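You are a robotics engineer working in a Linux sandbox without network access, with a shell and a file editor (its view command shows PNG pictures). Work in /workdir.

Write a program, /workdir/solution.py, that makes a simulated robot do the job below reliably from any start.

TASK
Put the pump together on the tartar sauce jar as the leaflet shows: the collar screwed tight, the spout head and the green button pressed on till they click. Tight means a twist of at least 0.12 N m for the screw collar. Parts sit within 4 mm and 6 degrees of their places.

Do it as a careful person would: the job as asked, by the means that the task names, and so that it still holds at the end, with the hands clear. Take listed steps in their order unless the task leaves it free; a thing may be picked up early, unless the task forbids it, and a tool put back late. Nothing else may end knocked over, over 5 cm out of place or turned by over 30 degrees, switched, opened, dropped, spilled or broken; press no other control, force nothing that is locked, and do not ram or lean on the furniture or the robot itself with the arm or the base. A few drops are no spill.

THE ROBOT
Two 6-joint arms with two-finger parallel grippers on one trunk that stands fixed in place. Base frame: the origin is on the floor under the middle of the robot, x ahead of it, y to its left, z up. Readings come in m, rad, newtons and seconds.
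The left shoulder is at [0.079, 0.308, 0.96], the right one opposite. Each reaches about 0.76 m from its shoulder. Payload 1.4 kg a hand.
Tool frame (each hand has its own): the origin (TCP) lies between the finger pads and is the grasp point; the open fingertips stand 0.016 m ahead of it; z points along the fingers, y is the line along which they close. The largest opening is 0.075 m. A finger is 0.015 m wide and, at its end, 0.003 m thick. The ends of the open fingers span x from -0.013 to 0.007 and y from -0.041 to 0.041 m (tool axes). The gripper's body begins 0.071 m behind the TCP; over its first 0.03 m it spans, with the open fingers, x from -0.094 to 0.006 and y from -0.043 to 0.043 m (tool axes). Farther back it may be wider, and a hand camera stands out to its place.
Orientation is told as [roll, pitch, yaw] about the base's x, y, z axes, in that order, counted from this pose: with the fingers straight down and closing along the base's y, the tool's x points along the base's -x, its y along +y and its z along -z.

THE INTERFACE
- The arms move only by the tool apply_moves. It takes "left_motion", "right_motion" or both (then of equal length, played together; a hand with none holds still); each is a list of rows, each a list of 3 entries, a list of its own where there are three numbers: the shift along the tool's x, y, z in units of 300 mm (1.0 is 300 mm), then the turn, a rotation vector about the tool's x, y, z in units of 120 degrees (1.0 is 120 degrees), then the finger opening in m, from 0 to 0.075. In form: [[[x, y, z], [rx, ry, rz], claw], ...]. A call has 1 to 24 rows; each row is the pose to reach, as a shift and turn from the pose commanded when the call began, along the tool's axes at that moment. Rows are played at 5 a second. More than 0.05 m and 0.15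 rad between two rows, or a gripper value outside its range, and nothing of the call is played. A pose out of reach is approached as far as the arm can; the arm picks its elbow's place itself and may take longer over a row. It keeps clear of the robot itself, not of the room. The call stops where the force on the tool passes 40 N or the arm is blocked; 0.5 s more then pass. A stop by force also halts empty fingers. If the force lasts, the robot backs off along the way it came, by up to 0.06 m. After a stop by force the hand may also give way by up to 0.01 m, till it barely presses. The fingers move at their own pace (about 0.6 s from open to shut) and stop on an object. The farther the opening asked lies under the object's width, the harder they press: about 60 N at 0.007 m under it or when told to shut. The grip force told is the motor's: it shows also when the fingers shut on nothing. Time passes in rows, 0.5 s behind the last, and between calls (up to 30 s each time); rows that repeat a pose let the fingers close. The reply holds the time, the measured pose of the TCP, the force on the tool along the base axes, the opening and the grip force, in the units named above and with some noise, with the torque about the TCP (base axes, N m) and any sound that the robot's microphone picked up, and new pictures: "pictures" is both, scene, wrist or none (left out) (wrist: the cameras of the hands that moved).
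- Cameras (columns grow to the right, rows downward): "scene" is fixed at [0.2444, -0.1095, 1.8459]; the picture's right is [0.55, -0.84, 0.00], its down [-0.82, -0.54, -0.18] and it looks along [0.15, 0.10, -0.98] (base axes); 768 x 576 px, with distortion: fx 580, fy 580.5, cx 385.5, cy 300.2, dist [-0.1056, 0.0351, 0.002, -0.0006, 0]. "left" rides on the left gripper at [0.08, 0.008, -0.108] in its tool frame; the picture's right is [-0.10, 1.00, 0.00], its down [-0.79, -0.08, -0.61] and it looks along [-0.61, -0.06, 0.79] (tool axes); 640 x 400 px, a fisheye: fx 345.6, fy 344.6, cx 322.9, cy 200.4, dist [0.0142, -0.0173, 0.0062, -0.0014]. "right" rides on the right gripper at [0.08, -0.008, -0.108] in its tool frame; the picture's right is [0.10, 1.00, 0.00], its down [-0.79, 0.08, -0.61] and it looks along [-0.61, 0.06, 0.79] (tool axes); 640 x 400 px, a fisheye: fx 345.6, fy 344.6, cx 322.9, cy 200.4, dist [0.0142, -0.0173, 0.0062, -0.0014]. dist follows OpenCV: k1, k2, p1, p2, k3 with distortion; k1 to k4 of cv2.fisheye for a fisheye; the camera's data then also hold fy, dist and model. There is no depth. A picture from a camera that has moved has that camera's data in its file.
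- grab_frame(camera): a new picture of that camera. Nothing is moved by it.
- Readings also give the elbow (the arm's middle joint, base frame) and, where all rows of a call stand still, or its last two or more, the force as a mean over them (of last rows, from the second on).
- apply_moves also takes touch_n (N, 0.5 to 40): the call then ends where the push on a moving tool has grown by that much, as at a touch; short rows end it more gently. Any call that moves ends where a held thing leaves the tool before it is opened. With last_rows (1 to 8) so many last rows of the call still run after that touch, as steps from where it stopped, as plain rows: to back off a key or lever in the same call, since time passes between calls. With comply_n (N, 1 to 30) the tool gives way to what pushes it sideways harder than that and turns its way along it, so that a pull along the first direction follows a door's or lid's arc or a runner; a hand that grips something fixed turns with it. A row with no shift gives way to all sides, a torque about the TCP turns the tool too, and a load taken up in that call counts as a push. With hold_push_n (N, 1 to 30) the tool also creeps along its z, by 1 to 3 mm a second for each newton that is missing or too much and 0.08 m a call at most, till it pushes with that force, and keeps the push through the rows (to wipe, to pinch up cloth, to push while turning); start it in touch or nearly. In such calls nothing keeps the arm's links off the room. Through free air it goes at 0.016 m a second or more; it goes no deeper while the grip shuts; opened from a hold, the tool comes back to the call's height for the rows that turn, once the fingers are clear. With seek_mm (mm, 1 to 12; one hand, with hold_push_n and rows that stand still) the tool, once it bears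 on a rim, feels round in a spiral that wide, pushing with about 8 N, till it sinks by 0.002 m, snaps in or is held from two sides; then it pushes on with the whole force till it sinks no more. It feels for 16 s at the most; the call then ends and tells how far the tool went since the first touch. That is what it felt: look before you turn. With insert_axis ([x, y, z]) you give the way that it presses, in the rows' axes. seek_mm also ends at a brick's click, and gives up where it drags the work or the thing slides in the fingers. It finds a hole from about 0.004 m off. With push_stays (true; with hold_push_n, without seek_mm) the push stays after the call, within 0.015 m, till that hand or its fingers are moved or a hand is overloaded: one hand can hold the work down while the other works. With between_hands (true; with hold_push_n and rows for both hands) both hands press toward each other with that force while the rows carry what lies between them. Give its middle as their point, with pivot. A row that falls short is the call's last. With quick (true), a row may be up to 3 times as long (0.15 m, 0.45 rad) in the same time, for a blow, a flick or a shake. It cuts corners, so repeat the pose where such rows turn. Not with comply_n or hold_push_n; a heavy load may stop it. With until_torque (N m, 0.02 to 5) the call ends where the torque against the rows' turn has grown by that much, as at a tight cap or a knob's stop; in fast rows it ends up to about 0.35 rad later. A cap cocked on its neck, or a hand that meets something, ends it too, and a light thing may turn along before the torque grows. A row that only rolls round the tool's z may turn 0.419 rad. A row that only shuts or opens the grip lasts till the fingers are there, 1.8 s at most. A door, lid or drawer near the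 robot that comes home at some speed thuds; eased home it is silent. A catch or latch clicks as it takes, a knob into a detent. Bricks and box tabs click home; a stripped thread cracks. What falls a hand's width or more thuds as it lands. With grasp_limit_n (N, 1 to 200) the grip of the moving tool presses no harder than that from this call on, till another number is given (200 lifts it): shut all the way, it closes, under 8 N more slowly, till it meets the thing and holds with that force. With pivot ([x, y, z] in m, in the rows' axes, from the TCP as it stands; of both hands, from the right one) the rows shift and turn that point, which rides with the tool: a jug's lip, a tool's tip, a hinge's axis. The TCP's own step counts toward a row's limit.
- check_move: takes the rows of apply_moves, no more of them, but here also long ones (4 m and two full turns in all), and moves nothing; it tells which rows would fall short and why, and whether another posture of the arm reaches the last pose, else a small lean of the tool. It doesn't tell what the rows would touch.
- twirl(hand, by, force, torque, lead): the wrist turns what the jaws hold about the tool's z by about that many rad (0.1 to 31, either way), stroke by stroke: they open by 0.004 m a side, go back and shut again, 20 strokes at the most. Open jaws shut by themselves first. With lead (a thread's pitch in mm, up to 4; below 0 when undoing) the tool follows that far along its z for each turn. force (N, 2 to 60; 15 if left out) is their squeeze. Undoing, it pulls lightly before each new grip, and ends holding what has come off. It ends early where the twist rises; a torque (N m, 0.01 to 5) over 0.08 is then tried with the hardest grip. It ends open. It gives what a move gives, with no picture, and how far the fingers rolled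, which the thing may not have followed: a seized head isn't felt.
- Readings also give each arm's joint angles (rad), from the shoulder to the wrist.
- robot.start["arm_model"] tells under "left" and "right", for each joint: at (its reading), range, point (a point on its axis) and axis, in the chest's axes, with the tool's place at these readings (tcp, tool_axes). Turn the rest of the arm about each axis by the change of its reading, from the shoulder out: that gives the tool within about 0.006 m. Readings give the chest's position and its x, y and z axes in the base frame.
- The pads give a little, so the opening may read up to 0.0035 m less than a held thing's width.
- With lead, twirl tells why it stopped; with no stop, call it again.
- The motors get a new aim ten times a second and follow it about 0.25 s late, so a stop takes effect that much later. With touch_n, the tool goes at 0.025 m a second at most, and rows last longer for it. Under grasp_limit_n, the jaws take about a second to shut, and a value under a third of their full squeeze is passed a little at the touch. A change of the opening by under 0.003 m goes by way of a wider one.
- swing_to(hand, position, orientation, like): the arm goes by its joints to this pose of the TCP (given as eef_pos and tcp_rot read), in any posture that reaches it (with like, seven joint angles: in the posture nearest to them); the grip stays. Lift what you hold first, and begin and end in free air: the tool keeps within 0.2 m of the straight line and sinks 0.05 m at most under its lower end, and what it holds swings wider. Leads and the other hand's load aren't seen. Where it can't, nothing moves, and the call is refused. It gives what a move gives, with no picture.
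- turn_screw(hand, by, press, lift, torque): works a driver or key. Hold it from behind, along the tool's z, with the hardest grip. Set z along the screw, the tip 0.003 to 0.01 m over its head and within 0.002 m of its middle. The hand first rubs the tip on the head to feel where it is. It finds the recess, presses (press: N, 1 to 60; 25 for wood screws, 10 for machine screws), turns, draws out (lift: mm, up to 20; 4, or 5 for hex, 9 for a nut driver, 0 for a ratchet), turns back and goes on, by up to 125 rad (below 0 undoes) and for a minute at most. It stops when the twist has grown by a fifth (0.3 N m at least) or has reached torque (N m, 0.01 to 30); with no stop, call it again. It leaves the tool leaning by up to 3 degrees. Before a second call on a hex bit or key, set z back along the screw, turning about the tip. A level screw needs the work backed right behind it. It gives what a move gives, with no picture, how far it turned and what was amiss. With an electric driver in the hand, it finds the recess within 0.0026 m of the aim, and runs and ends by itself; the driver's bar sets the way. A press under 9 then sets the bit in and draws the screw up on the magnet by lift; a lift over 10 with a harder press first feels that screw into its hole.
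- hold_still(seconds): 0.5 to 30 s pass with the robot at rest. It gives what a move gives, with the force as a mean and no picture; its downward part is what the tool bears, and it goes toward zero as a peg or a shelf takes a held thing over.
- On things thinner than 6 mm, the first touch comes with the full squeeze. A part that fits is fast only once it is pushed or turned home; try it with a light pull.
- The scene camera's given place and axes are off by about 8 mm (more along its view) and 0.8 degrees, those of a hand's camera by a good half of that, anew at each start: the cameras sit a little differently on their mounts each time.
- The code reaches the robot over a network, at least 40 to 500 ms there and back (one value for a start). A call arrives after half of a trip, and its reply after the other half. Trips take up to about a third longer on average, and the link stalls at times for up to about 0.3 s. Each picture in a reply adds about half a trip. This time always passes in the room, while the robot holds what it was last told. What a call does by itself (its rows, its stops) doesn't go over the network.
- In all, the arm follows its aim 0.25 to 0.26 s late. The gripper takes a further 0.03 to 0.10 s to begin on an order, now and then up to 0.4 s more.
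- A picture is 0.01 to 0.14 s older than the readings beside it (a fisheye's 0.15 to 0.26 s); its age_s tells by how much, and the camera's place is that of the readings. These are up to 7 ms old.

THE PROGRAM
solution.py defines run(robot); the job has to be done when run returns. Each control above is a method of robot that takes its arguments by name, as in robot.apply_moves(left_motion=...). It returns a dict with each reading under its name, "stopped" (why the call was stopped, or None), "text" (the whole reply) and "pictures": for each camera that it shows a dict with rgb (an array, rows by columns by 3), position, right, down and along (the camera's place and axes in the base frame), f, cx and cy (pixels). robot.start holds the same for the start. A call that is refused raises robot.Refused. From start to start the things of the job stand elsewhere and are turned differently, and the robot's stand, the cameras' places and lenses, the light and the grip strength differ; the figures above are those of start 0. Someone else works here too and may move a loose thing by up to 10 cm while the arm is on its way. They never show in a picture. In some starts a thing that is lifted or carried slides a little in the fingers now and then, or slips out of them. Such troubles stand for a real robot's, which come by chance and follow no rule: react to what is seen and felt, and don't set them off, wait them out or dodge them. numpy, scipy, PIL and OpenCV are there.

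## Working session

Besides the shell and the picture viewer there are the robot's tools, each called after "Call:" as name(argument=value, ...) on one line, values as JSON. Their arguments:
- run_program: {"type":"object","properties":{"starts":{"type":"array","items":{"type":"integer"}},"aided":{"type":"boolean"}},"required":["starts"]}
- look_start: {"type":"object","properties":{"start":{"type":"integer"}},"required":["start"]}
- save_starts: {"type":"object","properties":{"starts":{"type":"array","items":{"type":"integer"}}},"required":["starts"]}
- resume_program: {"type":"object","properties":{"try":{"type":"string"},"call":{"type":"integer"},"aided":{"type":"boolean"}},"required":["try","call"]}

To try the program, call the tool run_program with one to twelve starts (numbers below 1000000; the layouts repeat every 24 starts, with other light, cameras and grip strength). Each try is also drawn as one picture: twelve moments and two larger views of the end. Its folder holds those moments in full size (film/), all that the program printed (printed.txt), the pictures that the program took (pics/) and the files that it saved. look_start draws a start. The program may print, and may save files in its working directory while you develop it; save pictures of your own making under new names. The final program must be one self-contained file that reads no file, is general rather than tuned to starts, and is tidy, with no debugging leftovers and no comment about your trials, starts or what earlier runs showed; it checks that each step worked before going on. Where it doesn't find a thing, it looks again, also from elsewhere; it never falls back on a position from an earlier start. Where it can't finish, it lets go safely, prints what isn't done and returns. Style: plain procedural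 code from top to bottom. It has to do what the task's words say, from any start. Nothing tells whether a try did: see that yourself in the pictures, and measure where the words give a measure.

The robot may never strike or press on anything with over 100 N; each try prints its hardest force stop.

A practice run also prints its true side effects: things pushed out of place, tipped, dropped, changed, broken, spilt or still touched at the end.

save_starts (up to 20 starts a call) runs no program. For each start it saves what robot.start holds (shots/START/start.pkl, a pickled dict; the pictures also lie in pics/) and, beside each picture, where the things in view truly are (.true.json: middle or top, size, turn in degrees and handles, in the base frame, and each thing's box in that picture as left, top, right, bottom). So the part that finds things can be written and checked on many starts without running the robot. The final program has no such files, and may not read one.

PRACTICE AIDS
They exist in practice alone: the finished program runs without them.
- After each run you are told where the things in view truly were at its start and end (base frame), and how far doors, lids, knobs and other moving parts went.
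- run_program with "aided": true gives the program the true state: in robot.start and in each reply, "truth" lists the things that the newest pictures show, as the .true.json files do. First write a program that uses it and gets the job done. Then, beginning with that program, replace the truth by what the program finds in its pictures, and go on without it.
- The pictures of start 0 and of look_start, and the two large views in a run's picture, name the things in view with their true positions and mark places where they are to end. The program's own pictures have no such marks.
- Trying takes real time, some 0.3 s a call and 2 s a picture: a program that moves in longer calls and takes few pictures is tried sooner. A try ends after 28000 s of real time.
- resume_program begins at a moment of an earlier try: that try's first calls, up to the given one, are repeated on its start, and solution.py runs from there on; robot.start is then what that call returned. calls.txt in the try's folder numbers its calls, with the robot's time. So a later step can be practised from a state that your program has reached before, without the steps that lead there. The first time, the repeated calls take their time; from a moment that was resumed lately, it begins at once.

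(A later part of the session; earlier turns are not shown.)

```bash
cd /workdir; cat src/10_base.py src/20_arm.py
```

```text
"""Puts the sauce pump together on the jar, as the leaflet shows.

The arms first calibrate themselves on the grain of the table and find the parts. The jar is
drawn to where both arms work well, and each part is then gripped, lined up under both hand
cameras, set in and checked. Lengths are in m, angles in rad, poses are (position, axes).
"""
import cv2
import numpy as np
from scipy.ndimage import map_coordinates
from scipy.spatial import ConvexHull, cKDTree
from scipy.spatial.transform import Rotation

TABLE = 0.74
UP = np.array([0.0, 0.0, 1.0])
FINGERS_DOWN = np.diag([-1.0, 1.0, -1.0])
WIDE = 0.075
CUBE = np.array([[x, y, z] for x in (-1, 1) for y in (-1, 1) for z in (-1, 1)])


class Setback(Exception):
    """A step that didn't go as meant; it may be tried again after a new look."""


# ---------------------------------------------------------------- geometry

def turn(vector):
    """Rotation matrices of rotation vectors."""
    vector = np.asarray(vector, float)
    return Rotation.from_rotvec(vector.reshape(-1, 3)).as_matrix().reshape(vector.shape[:-1] + (3, 3))


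def turn_vector(matrix):
    """Rotation vectors of rotation matrices."""
    return Rotation.from_matrix(matrix.reshape(-1, 3, 3)).as_rotvec().reshape(matrix.shape[:-1])


def apply(matrix, vector):
    return np.einsum("...ij,...j->...i", matrix, vector)


def back(matrix):
    return np.swapaxes(matrix, -1, -2)


def norm(vector):
    return np.linalg.norm(vector, axis=-1)


def unit(vector):
    return vector / (norm(vector)[..., None] + 1e-12)


def wrap(angle, period=2 * np.pi):
    return (angle + period / 2) % period - period / 2


def heading(yaw):
    return np.stack([np.cos(yaw), np.sin(yaw), 0 * yaw], -1)


def tool_axes(yaw, tilt):
    """Fingers down, then leaned forward by tilt toward the heading yaw."""
    return turn(np.multiply.outer(yaw, UP)) @ turn(np.multiply.outer(tilt, [0, -1, 0])) @ FINGERS_DOWN


def pose_error(goal, pose):
    return np.concatenate([goal[0] - pose[0], turn_vector(goal[1] @ back(pose[1]))], -1)


def compose(outer, inner):
    return outer[0] + apply(outer[1], inner[0]), outer[1] @ inner[1]


def invert(pose):
    return -apply(back(pose[1]), pose[0]), back(pose[1])


def raised(pose, height):
    return pose[0] + np.multiply.outer(height, UP), pose[1]


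def spot(pose, height):
    """The point at that height on a thing's own axis."""
    return pose[0] + pose[1][..., 2] * height


def yaw_of(axes):
    return np.arctan2(axes[..., 1, 0], axes[..., 0, 0])


def lean_of(axes):
    return np.arccos(np.clip(axes[..., 2, 2], -1, 1))


def nudge(pose, change):
    return pose[0] + change[..., :3], turn(change[..., 3:]) @ pose[1]


# ---------------------------------------------------------------- the arms

JOINTS = [0, 1, 3, 4, 5, 6]
# What parts the true tool from the one that is read: the tool's seat (shift, turn), the joints'
# zeros, their sag under the arm's weight, their play, and the shift of the arm's foot.
ERROR_GUESS = np.array([0] * 12 + [0, -.01, -.02, -.04, -.04, 0] + [.0035, .0006, 0, .0006, .002, .002] + [0] * 3)
ERROR_SPREAD = np.array([.006] * 3 + [.04] * 3 + [.012, .02, .025, .03, .025, .01]
                        + [1e-5, .006, .015, .03, .03, 1e-5] + [.0005] * 6 + [.0015] * 3)
# How far each joint trails its command when it has turned down and up.
FRICTION_LAG = np.array([[-.006, -.018, -.015, -.016, -.011, -.011], [.006, .023, .012, .013, .011, .011]])
# The least step that friction lets each joint make, how far off it may come to rest, and its stiffness in N m a rad.
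JOINT_JUMP = np.array([.002, .007, .015, .007, .003, .006])
JOINT_SCATTER = np.array([.003, .003, .005, .0035, .0015, .004])
JOINT_STIFFNESS = np.array([80, 80, 80, 13, 10, 10])
JOINT_CHOICES = (np.arange(64)[:, None] >> np.arange(6)) & 1
SAME = np.zeros(3), np.eye(3)


def new_arm(start, name):
    model, chest = start["arm_model"][name], np.array(start["chest position"])
    side = 1 if name == "left" else -1
    camera_axes = np.array([[-.0976 * side, .9952, 0], [-.787, -.0772 * side, -.6121], [-.6092, -.0597 * side, .7908]])
    arm = dict(name=name, side=side, zero=np.array(model["at"])[JOINTS], range=np.array(model["range"])[JOINTS],
               points=np.array(model["point"])[JOINTS] + chest, axes=unit(np.array(model["axis"])[JOINTS]),
               tool=(np.array(model["tcp"]) + chest, turn(turn_vector(np.array(model["tool_axes"]).T))),
               camera=(np.array([.08, .0085 * side, -.1083]), turn(turn_vector(camera_axes.T))),
               errors=ERROR_GUESS.copy(), fix=SAME, lag=FRICTION_LAG.copy(), opening=WIDE, held=None)
    arm["q"] = arm["aim"] = arm["zero"].copy()
    arm["play"] = np.zeros(6)
    return arm


def chain(arm, q):
    """The tool's pose as it is read at joint angles q, its Jacobian, and a point on each joint's axis."""
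    q = np.asarray(q, float)
    turns = turn(arm["axes"] * (q - arm["zero"])[..., None])
    pose = np.zeros(q.shape[:-1] + (3,)), np.broadcast_to(np.eye(3), q.shape[:-1] + (3, 3))
    axes, points = [], []
    for j, (axis, point) in enumerate(zip(arm["axes"], arm["points"])):
        axes.append(pose[1] @ axis)
        points.append(pose[0] + pose[1] @ point)
        pose = compose(pose, (point - turns[..., j, :, :] @ point, turns[..., j, :, :]))
    pose, axes, points = compose(pose, arm["tool"]), np.stack(axes, -2), np.stack(points, -2)
    return pose, back(np.concatenate([np.cross(axes, pose[0][..., None, :] - points), axes], -1)), points


def weight_arms(arm, q):
    """Each joint's lever on the weight of the hand."""
    pose, jacobian, _ = chain(arm, q)
    lever = pose[1] @ [-.044, 0, -.12]
    return jacobian[..., 2, :] + jacobian[..., 3, :] * lever[..., 1:2] - jacobian[..., 4, :] * lever[..., 0:1]


def bend(arm, q, play=0.0):
    """How far the joints truly are from their readings."""
    errors = arm["errors"]
    return errors[6:12] + errors[12:18] * weight_arms(arm, q) - errors[18:24] * play


def tool_seat(arm):
    """The true tool in the axes of the one that is read, with the fix that the last look found for this posture."""
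    return compose((arm["errors"][:3], turn(arm["errors"][3:6])), arm["fix"])


def true_pose(arm, q, play=0.0):
    position, axes = compose(chain(arm, q + bend(arm, q, play))[0], tool_seat(arm))
    return position + arm["errors"][24:], axes


def tool_pose(arm):
    return true_pose(arm, arm["q"], arm["play"])


def angles_for(arm, goal, q, margin=0.0):
    """Joint angles near q at which the tool is read to be at goal, and whether it gets there."""
    shape, weights = q.shape, np.array([1, 1, 1, .2, .2, .2])
    position, axes, q = goal[0].reshape(-1, 3), goal[1].reshape(-1, 3, 3), q.reshape(-1, 6).copy()
    busy, miss = np.arange(len(q)), np.full(len(q), np.inf)
    for _ in range(25):
        pose, jacobian, _ = chain(arm, q[busy])
        error, jacobian = pose_error((position[busy], axes[busy]), pose) * weights, jacobian * weights[:, None]
        step = np.linalg.solve(back(jacobian) @ jacobian + 5e-5 * np.eye(6), apply(back(jacobian), error)[..., None])[..., 0]
        step *= .35 / np.maximum(np.abs(step).max(-1, keepdims=True), .35)
        q[busy] = np.clip(q[busy] + step, arm["range"][:, 0] + margin, arm["range"][:, 1] - margin)
        gaining = norm(error) < .97 * miss[busy]
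        miss[busy] = norm(error)
        busy = busy[gaining & (miss[busy] > 2e-5)]
        if not len(busy):
            break
    return q.reshape(shape), (miss < 5e-4).reshape(shape[:-1])


def solve(arm, goal, q=None):
    """Joint angles that bring the tool truly to goal, and whether they do."""
    if q is None:
        away = goal[0] - arm["points"][0]
        q = np.zeros(away.shape[:-1] + (6,)) + [0, .4, 1.7, .6, 1.57, 0]
        q[..., 0] = -arm["side"] * np.arctan2(away[..., 1], away[..., 0])
        q[..., 5] = np.clip(wrap(q[..., 0] + arm["side"] * np.arctan2(-goal[1][..., 0, 1], goal[1][..., 1, 1])), -1.9, 1.9)
    bent, reached = angles_for(arm, compose((goal[0] - arm["errors"][24:], goal[1]), invert(tool_seat(arm))), q, .09)
    q = np.clip(bent - bend(arm, bent - arm["errors"][6:12]), arm["range"][:, 0] + .04, arm["range"][:, 1] - .04)
    return q, reached & (q[..., 2] > .3)


def take_readings(world, reply):
    world["reply"] = reply
    heard(reply)  #DBG
    for name, arm in world["arms"].items():
        axes = Rotation.from_euler("xyz", reply[name + "_tcp_rot"]).as_matrix() @ FINGERS_DOWN
        told = np.array(reply[name + "_joint angles"])[JOINTS]
        arm["q"] = angles_for(arm, (np.array(reply[name + "_eef_pos"]), axes), told)[0]
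        arm["play"] = np.tanh((arm["aim"] - arm["q"]) / .005)
        arm["gap"] = reply[name + "_gripper_width"]
        arm["force"] = np.array(reply[name + "_force"])
        if arm["held"]:
            arm["held"]["pose"] = compose(tool_pose(arm), arm["held"]["grasp"])
        world.setdefault("log", []).append((name, reply["t"], arm["q"], arm["aim"], arm["force"], np.array(reply[name + "_ft_torque"]), arm["gap"]))  #DBG


def swing(world, arm, q):
    """Goes to q by an absolute command, after which the commanded pose is known again."""
    position, axes = chain(arm, q)[0]
    reply = world["robot"].swing_to(hand=arm["name"], position=position.tolist(),
                                    orientation=Rotation.from_matrix(axes @ FINGERS_DOWN).as_euler("xyz").tolist(),
                                    like=np.insert(q, 2, 0).tolist())
    arm["aim"] = q
    take_readings(world, reply)


def short_rows(arm, aims):
    """The commanded joint angles, with rows put in where a step would be too long for one."""
    rows, last = [], arm["aim"]
    for aim in aims:
        error = pose_error(chain(arm, aim)[0], chain(arm, last)[0])
        rows += list(np.linspace(last, aim, int(max(norm(error[:3]) / .046, norm(error[3:]) / .14)) + 2)[1:])
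        last = aim
    return np.array(rows)


def command(world, aims, **options):
    """Plays rows of commanded joint angles, given by the arm's name. Returns the last reply."""
    aims = {name: short_rows(world["arms"][name], rows) for name, rows in aims.items()}
    count = max(len(rows) for rows in aims.values())
    for first in range(0, count, 24):
        request = {key: value for key, value in options.items() if key != "pictures" or first + 24 >= count}
        for name, rows in aims.items():
            arm = world["arms"][name]
            rows = rows[np.minimum(np.arange(first, min(first + 24, count)), len(rows) - 1)]
            shift, axes = compose(invert(chain(arm, arm["aim"])[0]), chain(arm, rows)[0])
            request[name + "_motion"] = [[s, t, arm["opening"]] for s, t in zip((shift / .3).tolist(), (turn_vector(axes) / np.radians(120)).tolist())]
            arm["aim"] = rows[-1]
        reply = world["robot"].apply_moves(**request)
        take_readings(world, reply)
        if reply["stopped"]:
            note("STOPPED", reply["stopped"])  #DBG
            for name in aims:
                world["arms"][name]["aim"] = world["arms"][name]["q"]
            break
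    return reply


def lead(arm, path):
    """Commands that lead each joint along the path by as much as it trails."""
    aims, last, ahead = [], arm["q"], arm["aim"] - arm["q"]
    for q in path:
        moves = np.abs(q - last) > .0015
        ahead = np.where(moves, np.where(q > last, arm["lag"][1], arm["lag"][0]), ahead)
        last = np.where(moves, q, last)
        aims.append(last + ahead)
    return aims


def follow(world, paths, free=True, **options):
    """Takes the named arms along paths of joint angles; in free air it learns how far they trail."""
    before = {name: world["arms"][name]["aim"] for name in paths}
    reply = command(world, {name: lead(world["arms"][name], path) for name, path in paths.items()}, **options)
    for name in paths if free and not reply["stopped"] else []:
        arm = world["arms"][name]
        trail = arm["aim"] - arm["q"]
        for lag, usual in zip(arm["lag"], FRICTION_LAG):
            seen = (np.abs(arm["aim"] - before[name]) > .001) & (trail * usual > 0)
            lag += seen * .5 * (np.clip(trail / usual, .3, 2.2) * usual - lag)
    return reply


def joint_line(arm, start, end, pace=1.0):
    """Rows from start to end, straight in the joints, that begin and end gently."""
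    poses = chain(arm, np.linspace(start, end, 9))[0]
    steps = pose_error((poses[0][1:], poses[1][1:]), (poses[0][:-1], poses[1][:-1]))
    count = int(8 * max(norm(steps[:, :3]).max() / .036, norm(steps[:, 3:]).max() / .11) / pace) + 1
    speed = np.minimum(np.minimum(np.arange(count + 1) + .5, np.arange(count + 1)[::-1] + .5), 1)
    return list(start + (np.cumsum(speed) / speed.sum())[:, None] * (end - start))


def tool_line(arm, goal, step=.012):
    """Rows that take the tool straight from where it is to goal."""
    start = tool_pose(arm)
    error = pose_error(goal, start)
    count = int(max(norm(error[:3]), norm(error[3:]) / 4) / step) + 1
    poses = nudge(start, np.linspace(0, 1, count + 1)[1:, None] * error)
    return list(solve(arm, poses, np.tile(arm["q"], (count, 1)))[0])


def point_jacobian(arm, point):
    """How a point that rides with the tool, given in the base frame, follows the joints."""
    jacobian = chain(arm, arm["q"])[1]
    jacobian[:3] += np.cross(jacobian[3:].T, point - tool_pose(arm)[0]).T
    return jacobian


def misfit(error, within):
    """An error of pose as a share of its limits: sideways, in height, in lean and in yaw."""
    return max(np.array([norm(error[:2]), abs(error[2]), norm(error[3:5]), abs(error[5])]) / within)


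def settle(world, arm, goal, point, within, tries=8):
    """Nudges the joints till a point that rides with the tool is where it is at goal, within the limits of misfit.

    A joint can't make less than its jump, so each nudge uses only the joints that promise the best result.
    """
    weights, marker = 1 / np.repeat(within, (2, 1, 2, 1)), (point, np.eye(3))
    for count in range(tries):
        now = compose(tool_pose(arm), marker)
        error, jacobian = pose_error(compose(goal, marker), now), point_jacobian(arm, now[0]) * weights[:, None]
        choices = jacobian * JOINT_CHOICES[:, None]
        steps = np.linalg.solve(back(choices) @ choices + 100 * np.eye(6), (error * weights @ choices)[..., None])[..., 0]
        steps = np.sign(steps) * np.clip(np.abs(steps), JOINT_JUMP, .1) * JOINT_CHOICES
        costs = norm(error * weights - steps @ jacobian.T) ** 2 + JOINT_CHOICES @ (JOINT_SCATTER * norm(jacobian.T)) ** 2 + 100 * norm(steps) ** 2
        if misfit(error, within) < 1 or costs.argmin() == 0:
            break
        before = arm["q"]  #DBG
        if follow(world, {arm["name"]: [arm["q"] + steps[costs.argmin()]] * 2})["stopped"]:
            raise Setback(f"the {arm['name']} hand met something")
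        note("    nudge", error * 1e3, "ask", steps[costs.argmin()] * 1e3, "got", (arm["q"] - before) * 1e3)  #DBG
    note("  settled", count, pose_error(compose(goal, marker), compose(tool_pose(arm), marker)) * 1e3)  #DBG
```

```bash
cd /workdir; cat src/25_shapes.py src/30_cam.py
```

```text
# ---------------------------------------------------------------- shapes

def solid(low, high, radius, bore=0, half=(0, 0), at=(0, 0, 0), lean=0.0, ball=False):
    """A prism along z, sizes in mm: a rectangle of the half sizes with a rim of the radius round it.

    It is kept as the planes that bound it, and as points and directions along its edges.
    """
    low, high, radius, bore, half = low / 1000, high / 1000, radius / 1000, bore / 1000, np.array([*half, 0]) / 1000
    pose = np.array(at) / 1000, turn([0, lean, 0])
    normals = np.vstack([heading(np.arange(16) * np.pi / 8), UP, -UP])
    bounds = np.r_[np.abs(normals[:16]) @ half + radius, high, -low]
    if ball:
        normals[:16] = unit(normals[:16] + UP * np.tile([.5, -.5], 8)[:, None])
        bounds = radius * (.88 + normals[:, 2])
    rings = [] if ball else [(low, radius, half), (high, radius, half)] + ([(high, bore, half)] if bore else [])
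    points, along = [np.zeros((0, 3))], [np.zeros((0, 3))]
    for height, size, core in rings:
        outward = heading((np.arange(181) + .5) * np.pi / 90)
        ring = np.sign(outward) * core + outward * size + UP * height
        length = np.r_[0, np.cumsum(norm(np.diff(ring, axis=0)))]
        count = int(np.clip(length[-1] / .005, 12, 48))
        marks = (np.arange(count) + .5) * length[-1] / count
        here, ahead = (np.stack([np.interp(marks + step, length, ring[:, k]) for k in range(3)], 1) for step in (-2e-4, 2e-4))
        points.append((here + ahead) / 2)
        along.append(unit(ahead - here))
    normals = normals @ pose[1].T
    return dict(low=low, high=high, radius=radius, half=half, pose=pose, ball=ball, planes=np.c_[normals, bounds + normals @ pose[0]],
                middle=pose[0] + pose[1] @ UP * (low + high) / 2, size=np.hypot(norm(half) + radius, (high - low) / 2),
                points=pose[0] + np.vstack(points) @ pose[1].T, along=np.vstack(along) @ pose[1].T)


def block(corners):
    """A convex solid through its corners."""
    planes = np.unique(np.round(ConvexHull(corners).equations, 6), axis=0) * [1, 1, 1, -1]
    return dict(planes=np.resize(planes, (18, 4)), middle=corners.mean(0), size=norm(corners - corners.mean(0)).max(), corners=corners)


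SHAPES = {
    "jar": [solid(0, 8, 5, half=(58, 58)), solid(8, 124, 5.5, bore=3, half=(46.3, 46.3))],
    "lid": [solid(7, 10, .5, half=(55, 55)), solid(10, 34.3, 21, bore=16.5), solid(0, 7, 1, half=(46.5, 46.5))],
    "barrel": [solid(5, 120, 15.5), solid(120, 123, 21), solid(123, 134, 15.7, bore=12.7)],
    "ball": [solid(0, 14, 7, ball=True)],
    "spring": [solid(.8, 69.6, 10.8)],
    "plunger": [solid(0, 19.6, 11.2), solid(19.6, 104.3, 5.7)],
    "collar": [solid(.5, 30.5, 26.4, bore=6.6)],
    "ring": [solid(.6, 10.6, 13, bore=6.5)],
    "spout": [solid(0, 29.5, 14.8), solid(29.5, 38.5, 4.8), solid(15, 79, 5.5, at=(0, 0, 22), lean=-1.6), solid(1, 15.5, 5.5, at=(-82.5, 0, 0))],
    "button": [solid(1, 12, 18.7)],
    "pump board": [solid(0, 8, 12, half=(123, 98)), solid(8, 30, 20.5, bore=16.5, at=(-75, 65, 0)), solid(8, 30, 6, at=(-75, -5, 0)), solid(8, 18, 6, at=(-75, -68, 0))],
    "spout board": [solid(0, 8, 12, half=(123, 98)), solid(8, 18, 15.5, at=(80, 65, 0)), solid(8, 19, 5.3, at=(-5, -55, 0))],
    "leaflet": [solid(0, 330, 1, half=(60, 200), at=(55, 0, -27), lean=.46)],
}
# A finger's outline in the tool's axes, with y counted outward from its pad.
FINGER_OUTLINE = np.array([[-32.7, .9, -15], [-6.5, 0, 15.3], [5.2, 0, 16], [6.2, 2.4, 16], [6, 7.4, -11], [6.2, 20, -42]]) / 1000
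FINGER_BLOCKS = [[block(np.array([[x, y * side, z] for z, rear, thick in levels for x in (rear, 6.3) for y in (0, thick)]) / 1000)
                  for levels in ([(16, -7, 2.5), (-11, -30, 7.5)], [(-11, -30, 7.5), (-45, -58, 22)], [(-45, -58, 22), (-70, -94, 25)])]
                 for side in (-1, 1)]
HAND_BLOCKS = [block(np.array([[x, y, z] for x in xs for y in (-width, width) for z in zs]) / 1000)
               for xs, width, zs in (((-94, 7), 46, (-66, -100)), ((-80, -8), 36, (-100, -200)))]


def finger_shift(gap, side):
    return np.array([0, side * gap / 2, 0])


def hand_solids(pose, gap):
    """The hand's blocks, each with its pose."""
    fingers = [(part, (pose[0] + pose[1] @ finger_shift(gap, side), pose[1])) for side, parts in zip((-1, 1), FINGER_BLOCKS) for part in parts]
    return fingers + [(part, pose) for part in HAND_BLOCKS]


def middle_of(thing):
    return thing["pose"][0] + thing["pose"][1] @ SHAPES[thing["kind"]][0]["middle"]


def thing_solids(things):
    return [(part, thing["pose"]) for thing in things for part in SHAPES[thing["kind"]]]


def placed(solids):
    """The planes, middles and sizes of solids in the base frame."""
    planes, middles = np.zeros((len(solids), 18, 4), np.float32), np.zeros((len(solids), 3))
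    for k, (part, (position, axes)) in enumerate(solids):
        normals = part["planes"][:, :3] @ axes.T
        planes[k], middles[k] = np.c_[normals, part["planes"][:, 3] + normals @ position], position + axes @ part["middle"]
    return planes, middles, np.array([part["size"] for part, _ in solids])


def hidden(eye, points, blockers, shrink=.0008):
    """Which points can't be seen from the eye for the placed solids."""
    planes, middles, sizes = blockers
    rays = (points - eye).astype(np.float32)
    ahead = np.clip((middles - eye) @ rays.T / (rays * rays).sum(1), 0, 1)
    solids, lines = np.nonzero(norm(eye + ahead[..., None] * rays - middles[:, None]) < sizes[:, None])
    room = (planes[..., 3] - shrink - planes[..., :3] @ eye.astype(np.float32))[solids]
    pace = apply(planes[solids, :, :3], rays[lines]) + 1e-12
    enter, leave = np.where(pace < 0, room / pace, 0).max(1), np.where(pace > 0, room / pace, 1).min(1)
    return np.bincount(lines, enter < np.minimum(leave, 1), len(points)) > 0


def edges(thing, eye):
    """Points along a thing's edges and its outline as seen from the eye, and their directions."""
    position, axes = thing["pose"]
    points, along = [], []
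    for part in SHAPES[thing["kind"]]:
        origin, turned = part["pose"]
        seen_from = ((eye - position) @ axes - origin) @ turned
        if part["ball"]:
            # A mirror ball shows the table in its lower part; what stands out is the line where the table's image ends.
            spokes = unit(unit(seen_from - part["middle"]) + unit(heading(np.arange(21) * np.pi / 10) - UP * .1) @ axes)
            points.append(part["middle"] + unit(spokes[1:] + spokes[:-1]) * part["radius"])
            along.append(unit(spokes[1:] - spokes[:-1]))
            continue
        points.append(part["points"])
        along.append(part["along"])
        heights = np.linspace(part["low"], part["high"], 2 * min(int((part["high"] - part["low"]) / .004), 14) + 1)[1::2]
        for side in (-1, 1):
            corner = np.zeros(3)
            for _ in range(2):
                x, y, _ = seen_from - corner
                outward = heading(np.arctan2(y, x) + side * np.arccos(min(part["radius"] / np.hypot(x, y), 1)))
                corner = np.sign(outward) * part["half"]
            points.append(origin + (corner + outward * part["radius"] + heights[:, None] * UP) @ turned.T)
            along.append(np.tile(turned[:, 2], (len(heights), 1)))
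    return position + np.vstack(points) @ axes.T, np.vstack(along) @ axes.T


# ---------------------------------------------------------------- cameras and calibration

GRAIN_STEP = 0.0012
WORKTOP = np.array([[.26, .95], [-.66, .66]])


def project(view, points, pose=None):
    """Pixels of points in the base frame, or in the frame that the camera's pose is given in."""
    position, axes = pose or view["pose"]
    local, k = (points - position) @ axes, view["dist"]
    if view["model"] == "fisheye":
        radius = np.hypot(local[..., 0], local[..., 1]) + 1e-12
        angle = np.arctan2(radius, local[..., 2])
        square = np.minimum(angle * angle, 2.2)
        scale = angle * (1 + square * (k[0] + square * (k[1] + square * (k[2] + square * k[3])))) / radius
        x, y = local[..., 0] * scale, local[..., 1] * scale
    else:
        depth = np.maximum(local[..., 2], 1e-3)
        a, b = local[..., 0] / depth, local[..., 1] / depth
        square = np.minimum(a * a + b * b, 2)
        scale = 1 + square * (k[0] + square * (k[1] + square * k[4]))
        x = a * scale + 2 * k[2] * a * b + k[3] * (square + 2 * a * a)
        y = b * scale + 2 * k[3] * a * b + k[2] * (square + 2 * b * b)
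    return np.stack([view["f"] * x + view["cx"], view["fy"] * y + view["cy"]], -1)


def sight_lines(view, pixels):
    """Directions of pixels in the base frame."""
    matrix = np.array([[view["f"], 0, view["cx"]], [0, view["fy"], view["cy"]], [0, 0, 1]])
    undo = cv2.fisheye.undistortPoints if view["model"] == "fisheye" else cv2.undistortPoints
    flat = undo(np.asarray(pixels, float).reshape(-1, 1, 2), matrix, np.array(view["dist"], float)).reshape(-1, 2)
    return unit(np.c_[flat, np.ones(len(flat))]) @ view["pose"][1].T


def on_level(view, pixels, height):
    lines = sight_lines(view, pixels)
    return view["pose"][0] + lines * ((height - view["pose"][0][2]) / np.minimum(lines[:, 2], -1e-3))[:, None]


def sample(image, pixels):
    """The image's values at pixels, and zero outside of it."""
    flat = np.asarray(pixels, np.float32).reshape(-1, 2)
    padded = np.pad(flat, ((0, 200 - len(flat) % 200), (0, 0))).reshape(-1, 200, 2)
    values = cv2.remap(image, padded, None, cv2.INTER_LINEAR)
    return values.reshape((-1,) + image.shape[2:])[:len(flat)].reshape(np.shape(pixels)[:-1] + image.shape[2:])


def paint_block(mask, view, corners):
    """Fills in where a convex block shows in the picture."""
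    shares = np.linspace(0, 1, 5)[:, None, None, None]
    pixels = project(view, (corners[:, None] * shares + corners[None] * (1 - shares)).reshape(-1, 3))
    cv2.fillConvexPoly(mask, cv2.convexHull(np.round(np.clip(pixels, -3000, 3000)).astype(np.int32)), 1)


def fit_fingers(arm, views):
    """Finds where the camera truly sits on the hand from the outline of the open fingers."""
    image = np.log(np.median([view["rgb"].mean(-1) for view in views], axis=0) + 15)
    points, along = [], []
    for side in (-1, 1):
        outline = (FINGER_OUTLINE + [0, views[0]["gap"] / 2, 0]) * [1, side, 1]
        for first, second, count in zip(outline, outline[1:], (10, 4, 2, 8, 8)):
            points += list(np.linspace(first, second, count + 2)[1:-1])
            along += [(second - first) * side] * count
    points, along, spread = np.array(points), np.array(along), np.array([.004] * 3 + [.005] * 3)
    change = np.zeros(6)
    for reach in (30, 20, 12, 6, 3, 2, 2):
        pose = nudge(arm["camera"], change)
        pixels = project(views[0], points, pose)
        normals = unit(project(views[0], points + along * .01, pose) - pixels)[:, ::-1] * [1, -1]
        offsets = np.arange(-reach - 1, reach + 1.01, .25)
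        across = pixels[:, None] + offsets[:, None] * normals[:, None]
        values = map_coordinates(image, [across[..., 1], across[..., 0]], order=1, mode="nearest")
        rise, offsets = values[:, 6:] - values[:, :-6], offsets[3:-3]
        peak = np.maximum(rise - rise.max(1, keepdims=True) / 2, 0) * (np.abs(offsets - offsets[rise.argmax(1), None]) < 2)
        found = (peak * offsets).sum(1) / (peak.sum(1) + 1e-9)
        slopes = np.array([((project(views[0], points, nudge(pose, 1e-4 * e)) - pixels) * normals).sum(1) for e in np.eye(6)]).T / 1e-4
        step = np.zeros(6)
        for _ in range(6):
            weights = (rise.max(1) > .2) / (.1 + (found - slopes @ step) ** 2 / max(reach / 2, 1))
            step = np.linalg.solve(slopes.T * weights @ slopes + np.diag(spread ** -2), slopes.T * weights @ found - change / spread ** 2)
        change += step
    note("fingers", arm["name"], change * 1e3, "px", np.median(np.abs(found)))  #DBG
    arm["camera"] = nudge(arm["camera"], change)


def new_view(world, name, picture):
    view = dict(picture, name=name)
    if name == "scene":
        axes = np.array([picture["right"], picture["down"], picture["along"]]).T
        view["pose"] = view["given"] = np.array(picture["position"]), turn(turn_vector(axes))
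    else:
        arm = world["arms"][name]
        view.update(q=arm["q"], play=arm["play"], gap=arm["gap"])
    view["arms"] = {key: (arm["q"], arm["gap"]) for key, arm in world["arms"].items()}
    view["aim"] = world["arms"].get(name, {}).get("aim")  #DBG
    view["t"] = world["reply"]["t"]  #DBG
    return view


def expected_pose(world, view):
    if view["name"] == "scene":
        return view["given"]
    arm = world["arms"][view["name"]]
    return compose(true_pose(arm, view["q"], view["play"]), arm["camera"])


def mask_robot(world, view):
    """Notes what the robot itself hides in the view: its hands as solids, and as masks the pixels that are "clear"
    of its other parts and "free" of all of it."""
    masks = np.zeros((2,) + view["rgb"].shape[:2], np.uint8)
    view["solids"] = []
    for name, (q, gap) in view["arms"].items():
        arm = world["arms"][name]
        if name == view["name"]:
            pose, blocks = compose(view["pose"], invert(arm["camera"])), []
        else:
            pose = true_pose(arm, q)
            stalk = np.vstack([CUBE * .008 + [-.01, 0, -.13], CUBE * .016 + arm["camera"][0] + [.008, 0, -.008]])
            joints = [*chain(arm, q)[2][1:4], pose[0] + pose[1] @ [-.044, 0, -.2]]
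            blocks = [pose[0] + stalk @ pose[1].T] + [np.vstack([first + CUBE * .045, second + CUBE * .045]) for first, second in zip(joints, joints[1:])]
        solids = hand_solids(pose, gap)[:-1 if name == view["name"] else None]
        view["solids"] += solids
        for mask, parts in zip(masks, (blocks, [position + part["corners"] @ axes.T for part, (position, axes) in solids])):
            for corners in parts:
                if name == view["name"] or (((corners - view["pose"][0]) @ view["pose"][1])[:, 2] > .01).all():
                    paint_block(mask, view, corners)
    view["clear"], view["free"] = (1 - cv2.dilate(mask, np.ones((5, 5), np.uint8)) for mask in (masks[0], masks.max(0)))


def find_grain(view):
    """Marks in the wood's grain, taken from the picture as if seen from straight above."""
    view["marks"], view["looks"], sight = np.zeros((0, 3)), np.zeros((0, 128), np.float32), 2.6 * (view["pose"][0][2] - TABLE)
    xs, ys = (np.arange(max(low, eye - sight), min(high, eye + sight), GRAIN_STEP) for (low, high), eye in zip(WORKTOP, view["pose"][0]))
    if min(len(xs), len(ys)) < 30:
        return
    grid = np.stack(np.broadcast_arrays(xs[:, None], ys[None], TABLE), -1).astype(np.float32)
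    pixels = project(view, grid, tuple(part.astype(np.float32) for part in view["pose"])).astype(np.float32)
    blur = GRAIN_STEP * view["f"] / (view["pose"][0][2] - TABLE) / 4
    colours = cv2.remap(cv2.GaussianBlur(view["rgb"].astype(np.float32), (0, 0), blur), pixels, None, cv2.INTER_LINEAR)
    wood = (colours[..., 0] - colours[..., 2] > .15 * colours[..., 0]) & (colours[..., 0] > 50) & (colours[..., 0] < 254)
    wood &= cv2.remap(view["free"], pixels, None, cv2.INTER_NEAREST) > 0
    wood &= norm(grid[..., :2] - view["pose"][0][:2]) < sight
    wood = cv2.erode(wood.astype(np.uint8), np.ones((7, 7), np.uint8))
    left, top, width, height = cv2.boundingRect(wood)
    if min(width, height) < 30:
        return
    wood, grey = wood[top:top + height, left:left + width], np.log(colours[top:top + height, left:left + width].sum(-1) + 10)
    mean = cv2.blur(grey * wood, (31, 31)) / (cv2.blur(wood.astype(np.float32), (31, 31)) + 1e-6)
    grain = np.clip(128 + (grey - mean) * wood * 1500, 0, 255).astype(np.uint8)
    sift = cv2.SIFT_create(1200, contrastThreshold=0.02, enable_precise_upscale=True)
    marks = {mark.pt: mark for mark in sift.detect(grain, cv2.erode(wood, np.ones((7, 7), np.uint8)))}
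    for mark in marks.values():
        mark.angle = 0
    if len(marks) > 10:
        marks, looks = sift.compute(grain, list(marks.values()))
        places = np.array([[xs[top] + m.pt[1] * GRAIN_STEP, ys[left] + m.pt[0] * GRAIN_STEP, TABLE] for m in marks])
        view["marks"], view["looks"] = unit(places - view["pose"][0]) @ view["pose"][1], unit(looks).astype(np.float32)


def ground(view, which=slice(None)):
    """Where the view's marks lie on the table, how that follows the camera's pose, and how surely."""
    position, axes = view["pose"]
    lines = view["marks"][which] @ axes.T
    reach = lines * ((TABLE - position[2]) / lines[:, 2])[:, None]
    flatten = (np.eye(3) - lines[:, :, None] / lines[:, 2, None, None] * UP)[:, :2]
    slopes = np.concatenate([flatten, flatten @ back(np.cross(np.eye(3), reach[:, None]))], -1)
    return (position + reach)[:, :2], slopes, np.maximum(norm(reach) / view["f"] / np.sqrt(-lines[:, 2]), GRAIN_STEP) * .7


def match_grain(view, places, looks, reach):
    """Indices of the view's marks and of the given ones that are the same spots of the table."""
    own, none = ground(view)[0], np.zeros(0, int)
    if min(len(own), len(places)) < 12:
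        return none, none
    near = (np.abs(own[:, :1] - places[:, 0]) < reach) & (np.abs(own[:, 1:] - places[:, 1]) < reach)
    alike = np.where(near, view["looks"] @ looks.T, 0)
    best = alike.argmax(1)
    first = np.flatnonzero((alike.max(1) > .86) & (alike.argmax(0)[best] == np.arange(len(own))))
    if len(first) < 12:
        return none, none
    fits = cv2.findHomography(own[first] * 1000, places[best[first]] * 1000, cv2.RANSAC, 1.5)[1]
    if fits is None or fits.sum() < max(12, .15 * len(first)):
        return none, none
    first = first[fits[:, 0] > 0]
    return first, best[first]


def error_slopes(arm, view):
    """How the camera's pose follows each of the arm's errors."""
    (position, axes), jacobian, _ = chain(arm, view["q"])
    seat = np.kron(np.eye(2), axes)
    slopes = np.hstack([seat, jacobian, jacobian * weight_arms(arm, view["q"]), -jacobian * view["play"], np.eye(6)[:, :3]])
    slopes[:3] += np.cross(slopes[3:].T, axes @ arm["camera"][0]).T
    return slopes


def register(world, views, reach):
    """Places the views by the table's grain, and refines the errors of the arms with them."""
    for view in views:
        view["pose"] = expected_pose(world, view)
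        mask_robot(world, view)
        find_grain(view)
    ties = []
    for i, view in enumerate(views):
        ties.append((i, None, *match_grain(view, world["marks"], world["looks"], reach * (4 if view["name"] == "scene" else 1))))
        if not len(world["marks"]):
            ties += [(i, k, *match_grain(view, ground(views[k])[0], views[k]["looks"], reach)) for k in range(i)]
    ties = [tie for tie in ties if len(tie[2])]
    arms, size, first = list(world["arms"].values()), len(ERROR_GUESS), 6 * len(views)
    known = np.concatenate([arm["errors"] for arm in arms])
    for slack in (20, 10, 5, 2, 1, 1, 1)[0 if reach > .02 else 2:]:
        matrix, pull = np.zeros((first + 2 * size,) * 2), np.zeros(first + 2 * size)

        def add(columns, slopes, misses, weights):
            matrix[np.ix_(columns, columns)] += slopes.T * weights @ slopes
            pull[columns] += slopes.T * weights @ misses

        for i, k, own, other in ties:
            places, slopes, spread = ground(views[i], own)
            columns = np.arange(6) + 6 * i
            if k is None:
                misses = world["marks"][other] - places
            else:
                other_places, other_slopes, other_spread = ground(views[k], other)
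                misses, spread = other_places - places, np.hypot(spread, other_spread)
                slopes, columns = np.concatenate([slopes, -other_slopes], -1), np.r_[columns, np.arange(6) + 6 * k]
            weights = min(1, 60 / len(own)) / (spread ** 2 + (norm(misses) / slack) ** 2)
            add(columns, slopes.reshape(-1, len(columns)), misses.ravel(), np.repeat(weights, 2))
        for i, view in enumerate(views):
            misses, columns = pose_error(expected_pose(world, view), view["pose"]), np.arange(6) + 6 * i
            if view["name"] == "scene":
                add(columns, np.eye(6), misses, np.array([.012] * 3 + [.012] * 3) ** -2)
                continue
            index = list(world["arms"]).index(view["name"])
            add(np.r_[columns, first + index * size + np.arange(size)], np.hstack([np.eye(6), -error_slopes(arms[index], view)]),
                misses, np.array([.0005] * 3 + [.002] * 3) ** -2)
        matrix[first:, first:] += world["sureness"]
        pull[first:] += world["sureness"] @ (known - np.concatenate([arm["errors"] for arm in arms]))
        step = np.linalg.solve(matrix, pull)
        for i, view in enumerate(views):
            view["pose"] = nudge(view["pose"], step[6 * i:6 * i + 6])
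        for index, arm in enumerate(arms):
            arm["errors"] = arm["errors"] + step[first + index * size:first + (index + 1) * size]
    world["sureness"] = np.linalg.inv(np.linalg.inv(matrix)[first:, first:])
    for i, view in enumerate(views):
        view["ties"] = sum(len(tie[2]) for tie in ties if i in tie[:2])
        mask_robot(world, view)
    if not len(world["marks"]) and ties:
        places = np.vstack([(ground(views[i], own)[0] + ground(views[k], other)[0]) / 2 for i, k, own, other in ties])
        looks = np.vstack([views[i]["looks"][own] + views[k]["looks"][other] for i, k, own, other in ties])
        kept = np.unique(np.round(places / .003), axis=0, return_index=True)[1]
        world["marks"], world["looks"] = places[kept], unit(looks[kept]).astype(np.float32)


# Poses for the first look round, for the left arm: the TCP, yaw, tilt, sideways lean, opening.
LOOKOUTS = [(.30, .42, 1.00, .10, .05, .00, WIDE), (.45, .44, .97, -.15, .10, .20, 0), (.27, .33, .95, .35, -.30, -.10, 0),
            (.36, .40, .96, -.70, .15, -.20, WIDE), (.52, .30, .96, .10, .25, .00, WIDE), (.31, .15, .95, -.60, -.12, .15, 0),
            (.45, .15, .97, -1.0, .10, -.15, 0), (.54, .15, .99, -.45, .45, .10, 0)]


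def look_round(world):
    """Takes both cameras over the table and calibrates the arms by what they see."""
    views, count = [], len(LOOKOUTS)
    for step in range(count):
        paths = {}
        for name, arm in world["arms"].items():
            x, y, z, yaw, tilt, lean, arm["opening"] = LOOKOUTS[step if arm["side"] > 0 else count - 1 - step]
            axes = turn([lean * arm["side"], 0, 0]) @ tool_axes(yaw * arm["side"], tilt)
            q = solve(arm, (np.array([x, y * arm["side"], z]), axes))[0]
            paths[name] = joint_line(arm, arm["q"], q) + [q] * 2
        pictures = follow(world, paths, pictures="wrist")["pictures"]
        views += [new_view(world, name, pictures[name]) for name in paths]
    for name, arm in world["arms"].items():
        fit_fingers(arm, [view for view in views if view["name"] == name and view["gap"] > WIDE - .001])
    register(world, views, .08)
    return views


def new_world(robot):
    world = dict(robot=robot, things=[], arms={name: new_arm(robot.start, name) for name in ("left", "right")},
                 sureness=np.diag(np.tile(ERROR_SPREAD, 2) ** -2), marks=np.zeros((0, 2)), looks=np.zeros((0, 128), np.float32))
    take_readings(world, robot.start)
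    return world
```

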